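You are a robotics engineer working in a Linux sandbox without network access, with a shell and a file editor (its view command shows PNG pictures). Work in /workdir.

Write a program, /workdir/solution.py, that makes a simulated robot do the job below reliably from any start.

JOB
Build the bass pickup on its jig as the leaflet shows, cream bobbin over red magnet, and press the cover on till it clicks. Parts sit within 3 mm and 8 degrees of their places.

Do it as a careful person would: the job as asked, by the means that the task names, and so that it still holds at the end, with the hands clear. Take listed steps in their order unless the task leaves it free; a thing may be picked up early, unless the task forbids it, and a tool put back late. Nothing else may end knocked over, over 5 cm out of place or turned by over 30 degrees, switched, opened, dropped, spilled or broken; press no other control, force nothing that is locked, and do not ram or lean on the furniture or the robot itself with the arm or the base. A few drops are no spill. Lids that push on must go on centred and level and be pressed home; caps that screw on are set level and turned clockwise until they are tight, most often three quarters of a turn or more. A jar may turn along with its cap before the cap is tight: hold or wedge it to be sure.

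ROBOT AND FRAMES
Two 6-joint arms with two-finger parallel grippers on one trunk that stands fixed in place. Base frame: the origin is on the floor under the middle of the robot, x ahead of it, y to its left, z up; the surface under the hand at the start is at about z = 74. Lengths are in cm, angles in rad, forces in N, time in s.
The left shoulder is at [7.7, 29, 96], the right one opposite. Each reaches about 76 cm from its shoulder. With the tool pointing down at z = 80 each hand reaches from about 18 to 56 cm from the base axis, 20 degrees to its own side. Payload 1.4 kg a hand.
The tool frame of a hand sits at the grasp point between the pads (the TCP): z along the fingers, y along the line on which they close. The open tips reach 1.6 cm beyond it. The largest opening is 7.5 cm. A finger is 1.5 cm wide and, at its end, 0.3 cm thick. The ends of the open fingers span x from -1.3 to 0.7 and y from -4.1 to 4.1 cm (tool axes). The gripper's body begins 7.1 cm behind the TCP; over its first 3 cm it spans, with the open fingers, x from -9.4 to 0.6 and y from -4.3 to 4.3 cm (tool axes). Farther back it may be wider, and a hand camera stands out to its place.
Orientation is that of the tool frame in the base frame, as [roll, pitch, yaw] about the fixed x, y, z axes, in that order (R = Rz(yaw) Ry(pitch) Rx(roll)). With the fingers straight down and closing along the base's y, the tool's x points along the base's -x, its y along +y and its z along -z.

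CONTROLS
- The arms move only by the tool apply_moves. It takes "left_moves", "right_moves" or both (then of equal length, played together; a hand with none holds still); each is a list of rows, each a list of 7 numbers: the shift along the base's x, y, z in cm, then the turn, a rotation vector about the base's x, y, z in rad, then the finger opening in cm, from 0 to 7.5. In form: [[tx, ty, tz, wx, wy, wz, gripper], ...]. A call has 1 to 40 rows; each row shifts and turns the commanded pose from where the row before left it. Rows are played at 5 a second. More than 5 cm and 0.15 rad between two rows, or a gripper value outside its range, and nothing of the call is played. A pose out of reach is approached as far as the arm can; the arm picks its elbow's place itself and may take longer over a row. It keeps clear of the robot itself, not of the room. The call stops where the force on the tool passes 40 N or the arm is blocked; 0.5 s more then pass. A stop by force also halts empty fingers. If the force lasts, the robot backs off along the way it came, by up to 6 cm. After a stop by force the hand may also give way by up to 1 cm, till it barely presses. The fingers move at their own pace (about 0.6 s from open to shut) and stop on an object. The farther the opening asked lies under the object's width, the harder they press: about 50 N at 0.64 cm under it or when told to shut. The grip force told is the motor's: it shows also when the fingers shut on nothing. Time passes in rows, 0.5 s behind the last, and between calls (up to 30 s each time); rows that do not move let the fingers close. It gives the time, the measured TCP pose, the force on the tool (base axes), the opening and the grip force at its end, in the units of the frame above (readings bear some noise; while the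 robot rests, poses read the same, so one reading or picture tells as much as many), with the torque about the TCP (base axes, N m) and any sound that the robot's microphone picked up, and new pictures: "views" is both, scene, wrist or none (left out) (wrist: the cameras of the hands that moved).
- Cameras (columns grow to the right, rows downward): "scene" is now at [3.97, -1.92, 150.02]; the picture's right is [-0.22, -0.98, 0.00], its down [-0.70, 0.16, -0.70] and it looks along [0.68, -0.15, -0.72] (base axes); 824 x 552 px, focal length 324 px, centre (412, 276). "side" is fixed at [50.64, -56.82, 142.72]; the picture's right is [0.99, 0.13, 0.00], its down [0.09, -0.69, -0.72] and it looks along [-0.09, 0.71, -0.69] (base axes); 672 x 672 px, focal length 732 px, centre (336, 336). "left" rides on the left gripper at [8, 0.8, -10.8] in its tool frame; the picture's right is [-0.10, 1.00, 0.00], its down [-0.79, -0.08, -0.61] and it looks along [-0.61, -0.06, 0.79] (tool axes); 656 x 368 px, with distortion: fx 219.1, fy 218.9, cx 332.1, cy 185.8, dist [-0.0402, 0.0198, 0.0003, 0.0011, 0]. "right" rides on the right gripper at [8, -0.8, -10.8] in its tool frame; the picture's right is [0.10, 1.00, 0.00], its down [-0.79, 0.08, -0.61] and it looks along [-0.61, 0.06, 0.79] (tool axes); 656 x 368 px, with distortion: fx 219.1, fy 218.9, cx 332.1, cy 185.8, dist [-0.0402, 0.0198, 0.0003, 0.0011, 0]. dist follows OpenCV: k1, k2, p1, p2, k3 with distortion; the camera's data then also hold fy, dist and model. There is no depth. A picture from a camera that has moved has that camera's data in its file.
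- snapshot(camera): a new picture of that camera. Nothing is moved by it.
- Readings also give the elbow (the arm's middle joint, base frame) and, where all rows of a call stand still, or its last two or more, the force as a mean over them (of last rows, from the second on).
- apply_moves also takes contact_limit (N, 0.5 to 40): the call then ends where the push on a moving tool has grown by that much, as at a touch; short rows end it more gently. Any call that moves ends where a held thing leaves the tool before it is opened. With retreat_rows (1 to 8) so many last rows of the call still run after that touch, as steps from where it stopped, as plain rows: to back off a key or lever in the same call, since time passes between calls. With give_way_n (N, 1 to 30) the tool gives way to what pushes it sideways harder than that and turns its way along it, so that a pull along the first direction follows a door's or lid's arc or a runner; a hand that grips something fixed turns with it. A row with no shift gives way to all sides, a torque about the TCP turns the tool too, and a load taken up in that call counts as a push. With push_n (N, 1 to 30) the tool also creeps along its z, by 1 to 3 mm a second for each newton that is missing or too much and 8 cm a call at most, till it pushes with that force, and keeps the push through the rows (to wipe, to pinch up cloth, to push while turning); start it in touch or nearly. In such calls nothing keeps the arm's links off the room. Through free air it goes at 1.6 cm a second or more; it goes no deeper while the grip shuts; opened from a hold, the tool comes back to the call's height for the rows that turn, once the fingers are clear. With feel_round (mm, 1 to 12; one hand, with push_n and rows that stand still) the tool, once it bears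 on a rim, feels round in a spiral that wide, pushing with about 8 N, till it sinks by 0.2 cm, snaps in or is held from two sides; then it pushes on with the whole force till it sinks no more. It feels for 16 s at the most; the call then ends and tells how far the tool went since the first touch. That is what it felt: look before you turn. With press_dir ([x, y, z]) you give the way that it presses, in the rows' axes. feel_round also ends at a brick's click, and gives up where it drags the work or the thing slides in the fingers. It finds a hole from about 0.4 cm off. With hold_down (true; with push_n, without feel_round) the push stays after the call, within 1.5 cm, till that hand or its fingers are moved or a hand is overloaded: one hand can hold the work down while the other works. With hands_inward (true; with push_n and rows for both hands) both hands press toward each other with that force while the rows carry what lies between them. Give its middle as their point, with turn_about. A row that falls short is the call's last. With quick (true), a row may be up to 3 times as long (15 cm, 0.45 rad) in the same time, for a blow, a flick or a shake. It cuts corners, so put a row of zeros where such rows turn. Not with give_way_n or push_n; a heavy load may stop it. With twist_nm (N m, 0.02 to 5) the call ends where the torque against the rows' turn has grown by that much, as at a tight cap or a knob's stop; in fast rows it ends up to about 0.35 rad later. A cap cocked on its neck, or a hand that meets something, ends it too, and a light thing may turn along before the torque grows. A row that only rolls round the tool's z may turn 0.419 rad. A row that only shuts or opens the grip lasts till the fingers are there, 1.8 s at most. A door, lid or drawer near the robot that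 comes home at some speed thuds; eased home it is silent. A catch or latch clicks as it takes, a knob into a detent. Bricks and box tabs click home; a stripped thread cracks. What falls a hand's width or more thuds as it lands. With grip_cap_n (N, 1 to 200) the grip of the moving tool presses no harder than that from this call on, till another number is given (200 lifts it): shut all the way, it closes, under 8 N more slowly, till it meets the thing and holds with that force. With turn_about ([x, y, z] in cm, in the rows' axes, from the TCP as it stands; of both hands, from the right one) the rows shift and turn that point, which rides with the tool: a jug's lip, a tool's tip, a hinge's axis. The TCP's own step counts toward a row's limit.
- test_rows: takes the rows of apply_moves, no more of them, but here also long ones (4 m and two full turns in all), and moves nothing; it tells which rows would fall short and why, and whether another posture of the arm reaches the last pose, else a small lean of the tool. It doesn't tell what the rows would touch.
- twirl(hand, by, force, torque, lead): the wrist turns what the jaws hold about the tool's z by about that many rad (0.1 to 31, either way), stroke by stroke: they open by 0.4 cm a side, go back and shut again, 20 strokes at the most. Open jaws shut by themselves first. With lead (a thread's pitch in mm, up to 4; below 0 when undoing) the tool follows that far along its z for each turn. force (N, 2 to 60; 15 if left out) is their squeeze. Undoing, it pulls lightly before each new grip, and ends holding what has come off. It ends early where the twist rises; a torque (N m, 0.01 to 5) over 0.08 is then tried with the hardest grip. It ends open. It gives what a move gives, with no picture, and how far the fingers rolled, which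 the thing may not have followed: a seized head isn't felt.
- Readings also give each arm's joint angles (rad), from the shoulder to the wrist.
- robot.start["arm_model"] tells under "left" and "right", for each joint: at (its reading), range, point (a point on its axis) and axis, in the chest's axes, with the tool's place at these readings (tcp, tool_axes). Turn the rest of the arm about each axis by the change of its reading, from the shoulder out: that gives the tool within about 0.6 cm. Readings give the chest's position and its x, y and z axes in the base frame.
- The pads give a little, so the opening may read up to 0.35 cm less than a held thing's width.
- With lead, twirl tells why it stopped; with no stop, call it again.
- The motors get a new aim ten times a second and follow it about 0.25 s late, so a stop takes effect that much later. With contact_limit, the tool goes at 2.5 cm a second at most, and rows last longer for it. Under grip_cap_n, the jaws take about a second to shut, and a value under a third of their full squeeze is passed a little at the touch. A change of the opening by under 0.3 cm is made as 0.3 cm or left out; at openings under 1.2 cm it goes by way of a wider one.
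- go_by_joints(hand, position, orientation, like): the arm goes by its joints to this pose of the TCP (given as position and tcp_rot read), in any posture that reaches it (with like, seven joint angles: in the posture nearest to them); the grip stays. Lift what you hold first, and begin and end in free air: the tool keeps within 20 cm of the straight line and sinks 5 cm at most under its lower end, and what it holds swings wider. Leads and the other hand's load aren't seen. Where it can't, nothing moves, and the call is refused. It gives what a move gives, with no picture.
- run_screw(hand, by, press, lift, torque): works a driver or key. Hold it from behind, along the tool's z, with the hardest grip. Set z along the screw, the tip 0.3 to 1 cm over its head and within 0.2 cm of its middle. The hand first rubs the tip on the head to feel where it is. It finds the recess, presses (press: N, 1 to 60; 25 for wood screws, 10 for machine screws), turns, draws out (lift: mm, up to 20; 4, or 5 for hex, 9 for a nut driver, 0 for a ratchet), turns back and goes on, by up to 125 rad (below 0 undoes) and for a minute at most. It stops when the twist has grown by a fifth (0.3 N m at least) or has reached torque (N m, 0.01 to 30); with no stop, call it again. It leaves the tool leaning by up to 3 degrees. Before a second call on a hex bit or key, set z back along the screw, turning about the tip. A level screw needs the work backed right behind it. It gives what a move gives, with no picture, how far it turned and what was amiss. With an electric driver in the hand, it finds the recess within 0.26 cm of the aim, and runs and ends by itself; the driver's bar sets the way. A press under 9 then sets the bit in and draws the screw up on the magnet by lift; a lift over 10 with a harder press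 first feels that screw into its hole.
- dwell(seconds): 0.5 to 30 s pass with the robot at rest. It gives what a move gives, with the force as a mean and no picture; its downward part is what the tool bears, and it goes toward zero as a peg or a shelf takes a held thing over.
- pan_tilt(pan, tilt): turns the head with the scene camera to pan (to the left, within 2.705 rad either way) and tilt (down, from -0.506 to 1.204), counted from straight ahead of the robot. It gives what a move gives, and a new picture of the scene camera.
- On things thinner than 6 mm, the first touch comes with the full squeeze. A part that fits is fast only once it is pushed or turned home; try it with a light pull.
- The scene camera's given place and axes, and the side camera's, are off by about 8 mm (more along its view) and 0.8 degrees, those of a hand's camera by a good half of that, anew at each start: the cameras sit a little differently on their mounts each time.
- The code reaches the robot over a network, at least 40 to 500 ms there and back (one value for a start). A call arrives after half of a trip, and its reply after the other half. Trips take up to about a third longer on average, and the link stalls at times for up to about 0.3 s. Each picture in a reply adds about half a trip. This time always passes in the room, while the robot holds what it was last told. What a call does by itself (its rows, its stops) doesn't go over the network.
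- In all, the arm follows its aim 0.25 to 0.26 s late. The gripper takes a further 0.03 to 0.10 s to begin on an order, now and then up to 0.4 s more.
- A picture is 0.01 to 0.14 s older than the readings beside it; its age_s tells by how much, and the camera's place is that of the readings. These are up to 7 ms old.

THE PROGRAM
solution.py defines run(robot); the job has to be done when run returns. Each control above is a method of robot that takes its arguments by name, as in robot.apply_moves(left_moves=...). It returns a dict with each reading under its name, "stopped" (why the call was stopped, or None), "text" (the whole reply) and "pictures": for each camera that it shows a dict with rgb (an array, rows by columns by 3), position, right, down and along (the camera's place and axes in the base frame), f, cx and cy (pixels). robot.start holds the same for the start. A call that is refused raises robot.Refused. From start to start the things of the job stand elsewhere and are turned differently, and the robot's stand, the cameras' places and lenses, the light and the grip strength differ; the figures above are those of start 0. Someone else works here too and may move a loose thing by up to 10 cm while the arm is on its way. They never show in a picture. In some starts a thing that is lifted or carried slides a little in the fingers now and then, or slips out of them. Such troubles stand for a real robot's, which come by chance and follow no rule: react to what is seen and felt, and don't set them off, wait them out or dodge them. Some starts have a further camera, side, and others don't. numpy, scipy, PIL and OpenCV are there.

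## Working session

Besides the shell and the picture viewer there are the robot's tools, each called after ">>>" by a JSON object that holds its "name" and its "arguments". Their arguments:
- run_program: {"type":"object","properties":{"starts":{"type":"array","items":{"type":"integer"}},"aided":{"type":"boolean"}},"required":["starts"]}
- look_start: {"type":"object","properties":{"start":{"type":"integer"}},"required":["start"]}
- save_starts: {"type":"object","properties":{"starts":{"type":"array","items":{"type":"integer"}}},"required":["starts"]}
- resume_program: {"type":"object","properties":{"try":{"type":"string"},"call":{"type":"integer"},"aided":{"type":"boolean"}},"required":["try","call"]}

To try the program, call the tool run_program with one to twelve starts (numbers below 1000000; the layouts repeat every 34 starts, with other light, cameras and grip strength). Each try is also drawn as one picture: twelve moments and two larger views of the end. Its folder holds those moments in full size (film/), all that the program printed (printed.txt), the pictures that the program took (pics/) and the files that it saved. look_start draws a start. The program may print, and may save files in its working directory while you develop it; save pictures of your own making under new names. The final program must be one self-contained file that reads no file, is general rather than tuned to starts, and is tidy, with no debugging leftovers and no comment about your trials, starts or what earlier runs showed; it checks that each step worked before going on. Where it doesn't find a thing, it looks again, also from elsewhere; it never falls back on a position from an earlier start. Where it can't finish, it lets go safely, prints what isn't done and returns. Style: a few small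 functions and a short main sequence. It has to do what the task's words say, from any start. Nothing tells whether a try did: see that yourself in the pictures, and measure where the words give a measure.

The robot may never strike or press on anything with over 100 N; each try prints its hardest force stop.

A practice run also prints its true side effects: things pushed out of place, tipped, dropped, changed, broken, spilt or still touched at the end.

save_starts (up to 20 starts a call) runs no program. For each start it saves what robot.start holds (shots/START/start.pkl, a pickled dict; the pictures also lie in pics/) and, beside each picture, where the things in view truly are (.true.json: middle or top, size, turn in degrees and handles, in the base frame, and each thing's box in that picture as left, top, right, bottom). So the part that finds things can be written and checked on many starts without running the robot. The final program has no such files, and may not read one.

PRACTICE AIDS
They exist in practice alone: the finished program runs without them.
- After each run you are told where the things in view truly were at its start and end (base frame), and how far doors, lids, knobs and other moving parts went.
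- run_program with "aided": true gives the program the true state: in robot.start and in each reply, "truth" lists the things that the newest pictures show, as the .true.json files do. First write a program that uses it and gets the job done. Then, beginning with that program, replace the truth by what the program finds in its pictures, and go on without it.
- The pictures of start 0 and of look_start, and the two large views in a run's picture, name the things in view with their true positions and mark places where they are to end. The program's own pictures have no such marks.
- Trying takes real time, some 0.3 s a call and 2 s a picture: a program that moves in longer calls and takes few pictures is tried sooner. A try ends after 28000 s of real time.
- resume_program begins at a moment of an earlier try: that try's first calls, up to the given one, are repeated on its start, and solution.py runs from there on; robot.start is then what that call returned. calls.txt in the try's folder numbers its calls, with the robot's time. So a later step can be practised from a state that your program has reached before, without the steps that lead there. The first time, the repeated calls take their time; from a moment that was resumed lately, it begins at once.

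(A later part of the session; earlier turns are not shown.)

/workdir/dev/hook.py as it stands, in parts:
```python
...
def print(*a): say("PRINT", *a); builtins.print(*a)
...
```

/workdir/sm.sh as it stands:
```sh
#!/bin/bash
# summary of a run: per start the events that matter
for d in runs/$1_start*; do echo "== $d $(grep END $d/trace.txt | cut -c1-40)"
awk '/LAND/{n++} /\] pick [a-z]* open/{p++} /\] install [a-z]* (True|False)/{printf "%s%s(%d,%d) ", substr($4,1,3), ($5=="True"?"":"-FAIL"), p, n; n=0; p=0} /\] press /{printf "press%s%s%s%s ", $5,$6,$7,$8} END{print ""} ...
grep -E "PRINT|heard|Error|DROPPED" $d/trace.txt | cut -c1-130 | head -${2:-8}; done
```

>>> {"name": "run_program", "arguments": {"starts": [206,209], "aided": true}}

```text
start 206: the program ran to its end; ended at 1133 s after 419 calls; force stops 0; side effects: none; picture: runs/037_start206/film.png
truly, at the start (base frame, cm): brass base plate middle [44.0, 14.2, 76.0], turned -90.0 degrees; red bar magnet middle [49.2, 16.3, 74.3], turned -95.0 degrees; cream bobbin middle [38.5, -0.5, 74.6], turned -112.0 degrees; blue bar magnet middle [55.3, 13.8, 75.2], turned -92.0 degrees; black bobbin middle [44.7, -8.1, 74.6], turned -81.0 degrees; pole piece middle [48.6, -14.1, 75.5], turned -90.0 degrees; pole piece middle [48.6, -17.9, 75.5], turned -90.0 degrees; pole piece middle [52.2, -14.1, 75.5], turned -90.0 degrees; pole piece middle [52.2, -17.9, 75.5], turned -90.0 degrees; pole piece middle [55.8, -14.1, 75.5], turned -90.0 degrees; pole piece middle [55.8, -17.9, 75.5], turned -90.0 degrees; pole piece middle [59.4, -14.1, 75.5], turned -90.0 degrees; pole piece middle [59.4, -17.9, 75.5], turned -90.0 degrees; bass pickup cover middle [60.7, 15.8, 75.0], turned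 -97.0 degrees; thumb nut middle [42.1, 48.1, 89.7], turned -90.0 degrees; valve cage middle [42.1, 38.0, 86.0], turned -90.0 degrees
truly, at the end (base frame, cm): brass base plate middle [53.5, -1.0, 76.8], turned -90.0 degrees; red bar magnet middle [52.4, -1.1, 76.5], turned 90.0 degrees; cream bobbin middle [52.4, -1.0, 77.4], turned -90.0 degrees; blue bar magnet middle [54.6, -1.1, 76.5], turned -90.0 degrees; black bobbin middle [54.6, -1.0, 77.4], turned -90.0 degrees; pole piece middle [54.6, -0.1, 77.7], turned -91.0 degrees; pole piece middle [54.6, 1.9, 77.7], turned -91.0 degrees; pole piece middle [54.6, -4.0, 77.7], turned -92.0 degrees; pole piece middle [54.6, -2.0, 77.7], turned -90.0 degrees; pole piece middle [52.4, 0.0, 77.7], turned -91.0 degrees; pole piece middle [52.4, 1.9, 77.7], turned -90.0 degrees; pole piece middle [52.4, -3.9, 77.7], turned -91.0 degrees; pole piece middle [52.4, -2.0, 77.7], turned -91.0 degrees; bass pickup cover middle [53.5, -1.0, 77.3], turned -90.0 degrees; thumb nut middle [42.1, 27.9, 89.7], turned -90.0 degrees; valve cage middle [42.1, 38.0, 86.0], turned -90.0 degrees
truly, parts that move: amplifier tone knob turns from -135 (shut) to 135 (open) degrees: -135 at the start, -135 to -135 on the way, -135 at the end
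The pickup is built and its cover has clicked.

start 209: the program ran to its end; ended at 1160 s after 433 calls; force stops 0; side effects: none; picture: runs/037_start209/film.png
truly, at the start (base frame, cm): brass base plate middle [44.0, 14.2, 76.0], turned -90.0 degrees; red bar magnet middle [50.9, 14.2, 75.2], turned -90.0 degrees; cream bobbin middle [41.0, 0.1, 74.6], turned -99.0 degrees; blue bar magnet middle [55.3, 14.4, 75.2], turned -88.0 degrees; black bobbin middle [40.8, -10.3, 74.6], turned -88.0 degrees; pole piece middle [48.6, -14.1, 75.5], turned -90.0 degrees; pole piece middle [48.6, -17.9, 75.5], turned -90.0 degrees; pole piece middle [52.2, -14.1, 75.5], turned -90.0 degrees; pole piece middle [52.2, -17.9, 75.5], turned -90.0 degrees; pole piece middle [55.8, -14.1, 75.5], turned -90.0 degrees; pole piece middle [55.8, -17.9, 75.5], turned -96.0 degrees; pole piece middle [59.4, -14.1, 75.5], turned -90.0 degrees; pole piece middle [59.4, -17.9, 75.5], turned -90.0 degrees; bass pickup cover middle [61.9, 7.3, 75.0], turned -74.0 degrees; thumb nut middle [42.1, 27.9, 89.7], turned -90.0 degrees; rectifier valve middle [42.1, 32.0, 82.6], turned -90.0 degrees
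truly, at the end (base frame, cm): brass base plate middle [53.5, -1.0, 76.8], turned -90.0 degrees; red bar magnet middle [52.4, -1.1, 76.5], turned 90.0 degrees; cream bobbin middle [52.3, -1.0, 77.4], turned -90.0 degrees; blue bar magnet middle [54.6, -1.0, 76.5], turned -90.0 degrees; black bobbin middle [54.5, -1.0, 77.4], turned -90.0 degrees; pole piece middle [54.5, -0.1, 77.7], turned -90.0 degrees; pole piece middle [54.5, 1.9, 77.7], turned -91.0 degrees; pole piece middle [54.5, -3.9, 77.7], turned -90.0 degrees; pole piece middle [54.5, -2.0, 77.7], turned -91.0 degrees; pole piece middle [52.3, -0.1, 77.7], turned -91.0 degrees; pole piece middle [52.3, 1.9, 77.7], turned -95.0 degrees; pole piece middle [52.3, -4.0, 77.7], turned -90.0 degrees; pole piece middle [52.3, -2.0, 77.7], turned -90.0 degrees; bass pickup cover middle [53.5, -1.0, 77.3], turned -90.0 degrees; thumb nut middle [42.1, 27.9, 89.7], turned -90.0 degrees; valve cage middle [42.1, 38.0, 86.0], turned -90.0 degrees
truly, parts that move: amplifier tone knob turns from -135 (shut) to 135 (open) degrees: -135 at the start, -135 to -135 on the way, -135 at the end
cover: it is not where it was seen; trying again
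The pickup is built and its cover has clicked.
```

```bash
cd /workdir; ./sm.sh 037; grep -h "push\|cover" runs/037_start206/trace.txt | cut -c1-170; grep -h "push" runs/037_start209/trace.txt | cut -c1-170; grep -B3 -A12 "press MISHAP" runs/031_start89/trace.txt | cut -c1-170 | head -30
```

```text
== runs/037_start206 [419 1133s] END cpu 61 pics {'left': 30,
pla(1,1) red(2,1) blu(2,2) cre(1,1) bla(1,1) pol(1,1) pol(1,1) pol(1,1) pol(1,2) pol(1,1) pol(1,1) pol(1,2) pol(1,1) cov(1,1) press(True,('l',22.1,10.4)) 
[415 1123s]   ! apply_moves None heard: snap
[417 1126s] PRINT The pickup is built and its cover has clicked.
== runs/037_start209 [433 1160s] END cpu 64 pics {'left': 71,
pla(1,1) red(2,2) blu(4,3) cre(1,1) bla(1,1) pol(1,1) pol(1,1) pol(1,1) pol(1,1) pol(1,1) pol(1,1) pol(1,1) pol(1,1) cov(1,1) press(True,('l',19.9,11.3)) 
[397 1077s] PRINT cover: it is not where it was seen; trying again
[429 1150s]   ! apply_moves None heard: snap
[431 1154s] PRINT The pickup is built and its cover has clicked.
[384 1050s]   l cover 0.74#4(0.75) [0.66/669 dh 0.20] d 0.79/1.0 at[61.46 16.67 75.01] 83 0
[384 1050s] plan cover left True tilt 43 yaw 14 at [0.   0.   0.65] q [ 19.  55.  80.   9. 111.  24.]
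[385 1054s]   l cover 0.78#0 [0.78/25 dh 0.15] d 0.07/0.1 at[61.44 16.6  74.99] 83 0
[387 1058s]   l cover 0.75#0 [0.74/39 dh 0.31] d 0.08/0.3 at[61.51 16.58 74.96] 83 0
[392 1072s]   l cover* 0.81#0 [0.76/31 dh 0.10] d 0.26/1.4 
[392 1072s] pick cover open 5.02 corner [ 0.05 -0.06  0.85]
[402 1100s]   l cover 0.49#2(0.50) [0.71/277 dh 0.10] d 0.68/0.1 OFF[ 0.02 -0.07  0.02 -0.02  0.01  0.04]
[402 1100s] install cover True
[407 1114s]    push l [-0.9, 0.1, 6.7] 3.5 [ -4.  50.   5.  30. -15.  -4.] [53.83 -0.19 80.04] [ 36.  61.  56.  38. 107.  30.]
[408 1115s]    push l [0.1, 0.1, 7.2] 4.7 [ -5.  64.  10.  44. -22.  -4.] [53.78 -0.19 80.02] [ 36.  61.  56.  38. 107.  30.]
[409 1116s]    push l [-0.7, -0.1, 9.9] 6.0 [ -5.  70.  34.  43. -25.  -4.] [53.76 -0.19 79.96] [ 36.  61.  55.  39. 107.  30.]
[410 1117s]    push l [0.8, -0.3, 11.8] 7.2 [ -5.  86.  35.  62. -31.  -3.] [53.74 -0.18 79.93] [ 36.  61.  56.  38. 107.  30.]
[411 1118s]    push l [-3.2, 0.3, 14.3] 7.8 [ -5.  97.  38.  56. -33.  -1.] [53.71 -0.19 79.85] [ 36.  61.  56.  38. 107.  30.]
[412 1119s]    push l [-4.3, 2.0, 15.1] 8.5 [ -5. 108.  42.  48. -39.   1.] [53.7  -0.21 79.82] [ 36.  61.  56.  38. 107.  30.]
[413 1120s]    push l [-3.2, 1.2, 18.0] 9.2 [ -4. 119.  47.  39. -42.   4.] [53.69 -0.19 79.79] [ 36.  61.  56.  38. 106.  30.]
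[414 1122s]    push l [-5.5, 2.2, 20.0] 9.8 [ -5. 129.  54.  30. -49.   6.] [53.68 -0.22 79.75] [ 36.  61.  56.  38. 107.  30.]
[415 1123s]    push l [-5.2, 1.7, 22.1] 10.4 [ -4. 141.  52.  28. -52.  10.] [53.66 -0.2  79.6 ] [ 36.  61.  56.  38. 106.  30.]
[417 1126s] press cover (True, ('l', 22.1, 10.4))
[417 1126s] PRINT The pickup is built and its cover has clicked.
[420 1139s]    push l [1.6, -1.5, 6.5] 3.4 [-5. 38. 20. 27. -9. -4.] [55.23 -1.79 79.87] [ 37.  61.  53.  39. 103.  34.]
[421 1140s]    push l [-4.2, 1.8, 6.5] 4.6 [-4. 51. 24. 45. -7. -3.] [55.17 -1.76 79.73] [ 37.  61.  53.  39. 103.  34.]
[422 1142s]    push l [0.1, -0.8, 8.1] 5.9 [ -4.  62.  35.  60. -10.  -3.] [55.17 -1.8  79.66] [ 37.  61.  53.  39. 103.  34.]
[423 1143s]    push l [-1.3, 0.8, 10.9] 7.1 [ -5.  77.  37.  77. -12.  -5.] [55.06 -1.77 79.56] [ 37.  61.  54.  39. 103.  34.]
[424 1144s]    push l [1.5, -0.5, 12.1] 7.9 [ -5.  87.  45.  72. -12.  -3.] [55.1  -1.82 79.5 ] [ 37.  61.  53.  39. 103.  34.]
[425 1145s]    push l [-5.2, 1.8, 13.2] 8.5 [ -5.  96.  51.  64. -12.  -2.] [55.03 -1.79 79.37] [ 37.  61.  53.  39. 103.  34.]
[426 1146s]    push l [-2.8, 1.0, 14.2] 9.2 [ -5. 108.  54.  63. -14.  -1.] [55.07 -1.83 79.32] [ 37.  61.  54.  39. 103.  34.]
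[427 1148s]    push l [-1.9, 1.7, 17.3] 9.9 [ -5. 120.  56.  61. -15.   0.] [55.08 -1.82 79.23] [ 37.  61.  54.  39. 103.  34.]
[428 1149s]    push l [-3.9, 2.2, 18.8] 10.7 [ -6. 130.  63.  55. -16.   2.] [55.1  -1.85 79.17] [ 37.  61.  54.  39. 103.  34.]
[429 1150s]    push l [-2.6, 0.7, 19.9] 11.3 [ -7. 137.  69.  51. -17.   2.] [55.07 -1.89 78.98] [ 37.  61.  54.  39. 103.  34.]
[381 958s]   l cover 0.43#0  d 0.35/4.4 OFF[-0.1   0.1   0.44 -0.15 -0.08  1.51]
[381 958s] install cover True
[399 984s]   ! apply_moves stopped in row 1 (left hand): the arm was blocked (hand on something outside); the commanded pose is now the measured one stopped in row 1 (lef
[399 984s] press MISHAP stopped in row 1 (left hand): the arm was blocked (hand on something outside); the commanded pose is now the measured one
[399 984s] PRINT pressing the cover: stopped in row 1 (left hand): the arm was blocked (hand on something outside); the commanded pose is now the measured one
[402 991s]   l cover 0.48#2(0.49) [0.70/442 dh 0.28] d 1.01/0.1 OFF[ 0.1  -0.08  0.05 -0.02 -0.   -0.27]
[402 991s] install cover True
[415 1015s]   ! apply_moves None heard: snap
[417 1018s] press cover (True, ('l', 19.1, 8.1))
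[417 1018s] PRINT The pickup is built and its cover has clicked.
[419 1024s] END cpu 45 pics {'left': 32, 'right': 160, 'scene': 1}
```

```bash
cd /workdir && ls runs/036_start206/pics | grep png | tail -14 | tr '\n' ' '; python3 - <<'E'
import cv2,numpy as np,glob
ps=sorted(glob.glob('runs/036_start206/pics/*.png'))[-12:]
ims=[]
for p in ps:
    im=cv2.imread(p)[:300,128:528].copy();cv2.putText(im,p.split('/')[-1],(3,14),0,.5,(0,255,0),1);ims.append(im)
cv2.imwrite('m0.png',np.vstack([np.hstack(ims[i:i+4]) for i in (0,4,8)]))
E
```

```text
443_left.png 444_left.png 447_left.png 450_left.png 451_left.png 453_left.png 454_left.png 455_left.png 460_left.png 461_left.png 481_left.png 482_left.png 503_left.png 504_left.png 
```

View /workdir/m0.png

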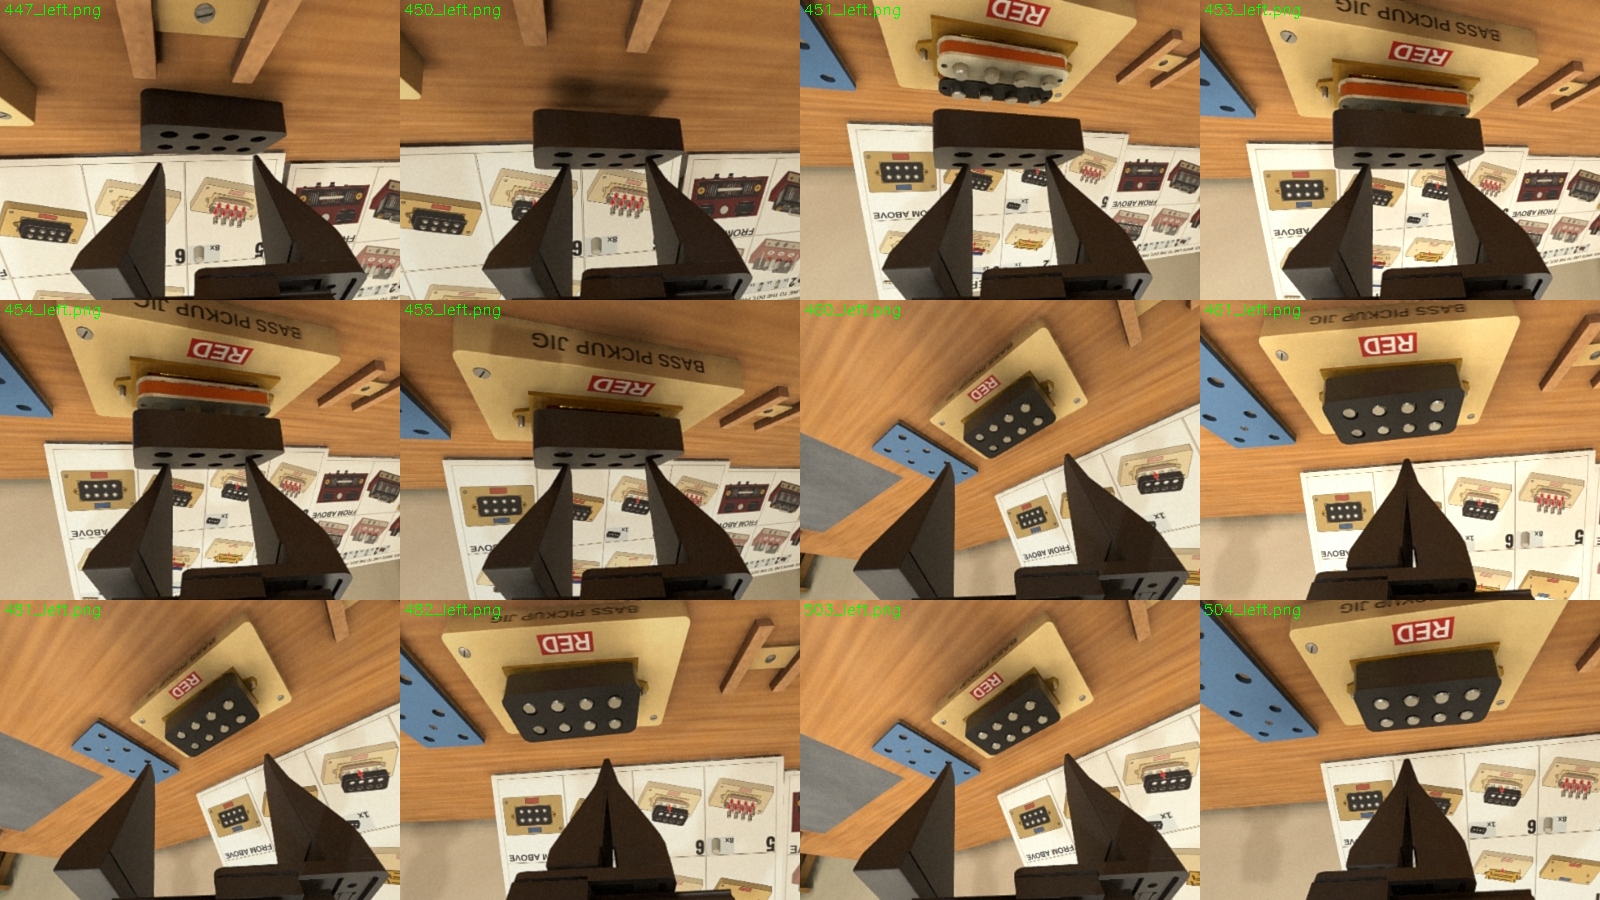

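```bash
cd /workdir && sed -n 370,428p runs/036_start206/calls.txt | sed 's/apply_moves//' | tr '\n' ';'; cat > solution.py <<'E'
import numpy as np
from PIL import Image
def run(robot):
    s = robot.start
    print({k: s[k] for k in s if k.startswith("left_")})
    for cam in ("left", "scene", "side"):
        try:
            r = robot.snapshot(camera=cam)
            print(cam, [(t["name"], t["centre"], t["yaw"], t["tilt"]) for t in r.get("truth", []) if "cover" in t["name"] or "plate" in t["name"]])
        except robot.Refused as e:
            print(e)
E
```

```text
370 1008.2 s ;371 1010.0 s ;372 1012.1 s ;373 1015.5 s ;374 1018.9 s ;375 1022.1 s ;376 1024.7 s ;377 1026.2 s ;378 1027.4 s ;379 1029.5 s ;380 1030.5 s ;381 1034.7 s ;382 1035.7 s ;383 1039.5 s ;384 1040.4 s ;385 1044.2 s ;386 1045.2 s ;387 1051.7 s ;388 1052.7 s go_by_joints;389 1057.4 s ;390 1058.4 s ;391 1062.2 s ;392 1065.5 s ;393 1066.5 s ;394 1069.8 s ;395 1071.6 s ;396 1073.8 s ;397 1077.6 s ;398 1081.0 s ;399 1084.2 s ;400 1087.6 s ;401 1090.7 s ;402 1092.3 s ;403 1093.6 s ;404 1095.8 s ;405 1100.0 s ;406 1101.0 s ;407 1105.0 s ;408 1108.3 s ;409 1110.9 s ;410 1112.0 s ;411 1113.2 s ;412 1114.3 s ;413 1115.5 s ;414 1116.6 s ;415 1117.8 s ;416 1119.0 s ;417 1120.1 s ;418 1121.2 s ;419 1122.4 s ;420 1123.6 s ;421 1124.7 s ;422 1126.2 s ;423 1128.4 s ;424 1129.3 s go_by_joints;425 1132.8 s ;426 1133.7 s ;427 1137.6 s ;428 1141.0 s ;
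```

>>> {"name": "resume_program", "arguments": {"try": "036_start206", "call": 421, "aided": true}}

```text
start 206: the program ran to its end; ended at 1126 s after 3 calls; force stops 0; side effects: hb cover is still touched; picture: runs/038_start206/film.png
truly, at the start (base frame, cm): brass base plate middle [44.0, 14.2, 76.0], turned -90.0 degrees; red bar magnet middle [49.2, 16.3, 74.3], turned -95.0 degrees; cream bobbin middle [38.5, -0.5, 74.6], turned -112.0 degrees; blue bar magnet middle [55.3, 13.8, 75.2], turned -92.0 degrees; black bobbin middle [44.7, -8.1, 74.6], turned -81.0 degrees; pole piece middle [48.6, -14.1, 75.5], turned -90.0 degrees; pole piece middle [48.6, -17.9, 75.5], turned -90.0 degrees; pole piece middle [52.2, -14.1, 75.5], turned -90.0 degrees; pole piece middle [52.2, -17.9, 75.5], turned -90.0 degrees; pole piece middle [55.8, -14.1, 75.5], turned -90.0 degrees; pole piece middle [55.8, -17.9, 75.5], turned -90.0 degrees; pole piece middle [59.4, -14.1, 75.5], turned -90.0 degrees; pole piece middle [59.4, -17.9, 75.5], turned -90.0 degrees; bass pickup cover middle [60.7, 15.8, 75.0], turned -97.0 degrees; thumb nut middle [42.1, 48.1, 89.7], turned -90.0 degrees; valve cage middle [42.1, 38.0, 86.0], turned -90.0 degrees
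truly, at the end (base frame, cm): brass base plate middle [53.5, -1.0, 76.8], turned -90.0 degrees; pole piece middle [54.7, 0.0, 77.7], turned -100.0 degrees; pole piece middle [54.7, 1.9, 77.7], turned -91.0 degrees; pole piece middle [54.7, -4.0, 77.7], turned -85.0 degrees; pole piece middle [54.7, -2.0, 77.7], turned -91.0 degrees; pole piece middle [52.5, -0.1, 77.7], turned -93.0 degrees; pole piece middle [52.5, 1.9, 77.7], turned -90.0 degrees; pole piece middle [52.4, -4.0, 77.7], turned -90.0 degrees; pole piece middle [52.4, -2.0, 77.7], turned -91.0 degrees; bass pickup cover middle [53.6, -1.0, 77.5], turned -90.0 degrees; leaflet middle [78.3, 4.9, 87.3], turned -88.0 degrees; flannel middle [35.5, -53.4, 76.0], its own corners [[31.9, -41.4, 74.2], [35.3, -52.5, 74.1], [46.6, -61.9, 75.8], [30.9, -51.9, 74.2]], 24% lying open; rectifier valve middle [42.1, 32.0, 82.6], turned -90.0 degrees; amplifier tone knob middle [37.6, 32.2, 77.5], turned to -135.0 degrees (shut -135.0, open 135.0); amplifier chassis middle [45.3, 38.0, 82.2], turned -90.0 degrees; new valve middle [42.1, 38.0, 83.1], turned -90.0 degrees
truly, parts that move: amplifier tone knob turns from -135 (shut) to 135 (open) degrees: -135 at the start, -135 to -135 on the way, -135 at the end
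{'left_position': [53.11, -0.75, 79.51], 'left_tcp_rot': [3.126, 0.51, -3.14], 'left_wrist_force': [-7.6, 4.5, 26.8], 'left_torque': [0.0, -0.01, -0.01], 'left_opening': 0.0, 'left_grasp_force': 41.8, 'left_joint angles': [0.627, 1.08, 0.0, 0.949, 0.695, 1.876, 0.569], 'left_elbow': [26.49, 15.22, 108.39]}
left [('brass base plate', [53.5, -1.0, 76.8], -90.0, 0), ('bass pickup cover', [53.6, -1.0, 77.5], -90.0, 3)]
scene [('brass base plate', [53.5, -1.0, 76.8], -90.0, 0), ('bass pickup cover', [53.6, -1.0, 77.5], -90.0, 3)]
side [('brass base plate', [53.5, -1.0, 76.8], -90.0, 0), ('bass pickup cover', [53.6, -1.0, 77.5], -90.0, 3)]
```

```bash
cd /workdir && ls runs/038_start206/pics | tail -8; python3 - <<'E'
import cv2,numpy as np,glob
L=sorted(glob.glob('runs/038_start206/pics/*_left.png'))[-1];S=sorted(glob.glob('runs/038_start206/pics/*_side.png'))[-1]
a=cv2.resize(cv2.imread(L)[40:240,200:460],None,fx=3,fy=3,interpolation=cv2.INTER_CUBIC)
b=cv2.resize(cv2.imread(S)[240:440,220:480],None,fx=3,fy=3,interpolation=cv2.INTER_CUBIC)
cv2.imwrite('m0.png',np.clip(np.hstack([a,b])*1.5,0,255).astype(np.uint8))
E
```

```text
478_left.json
478_left.png
479_scene.json
479_scene.png
480_side.json
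480_side.png
```

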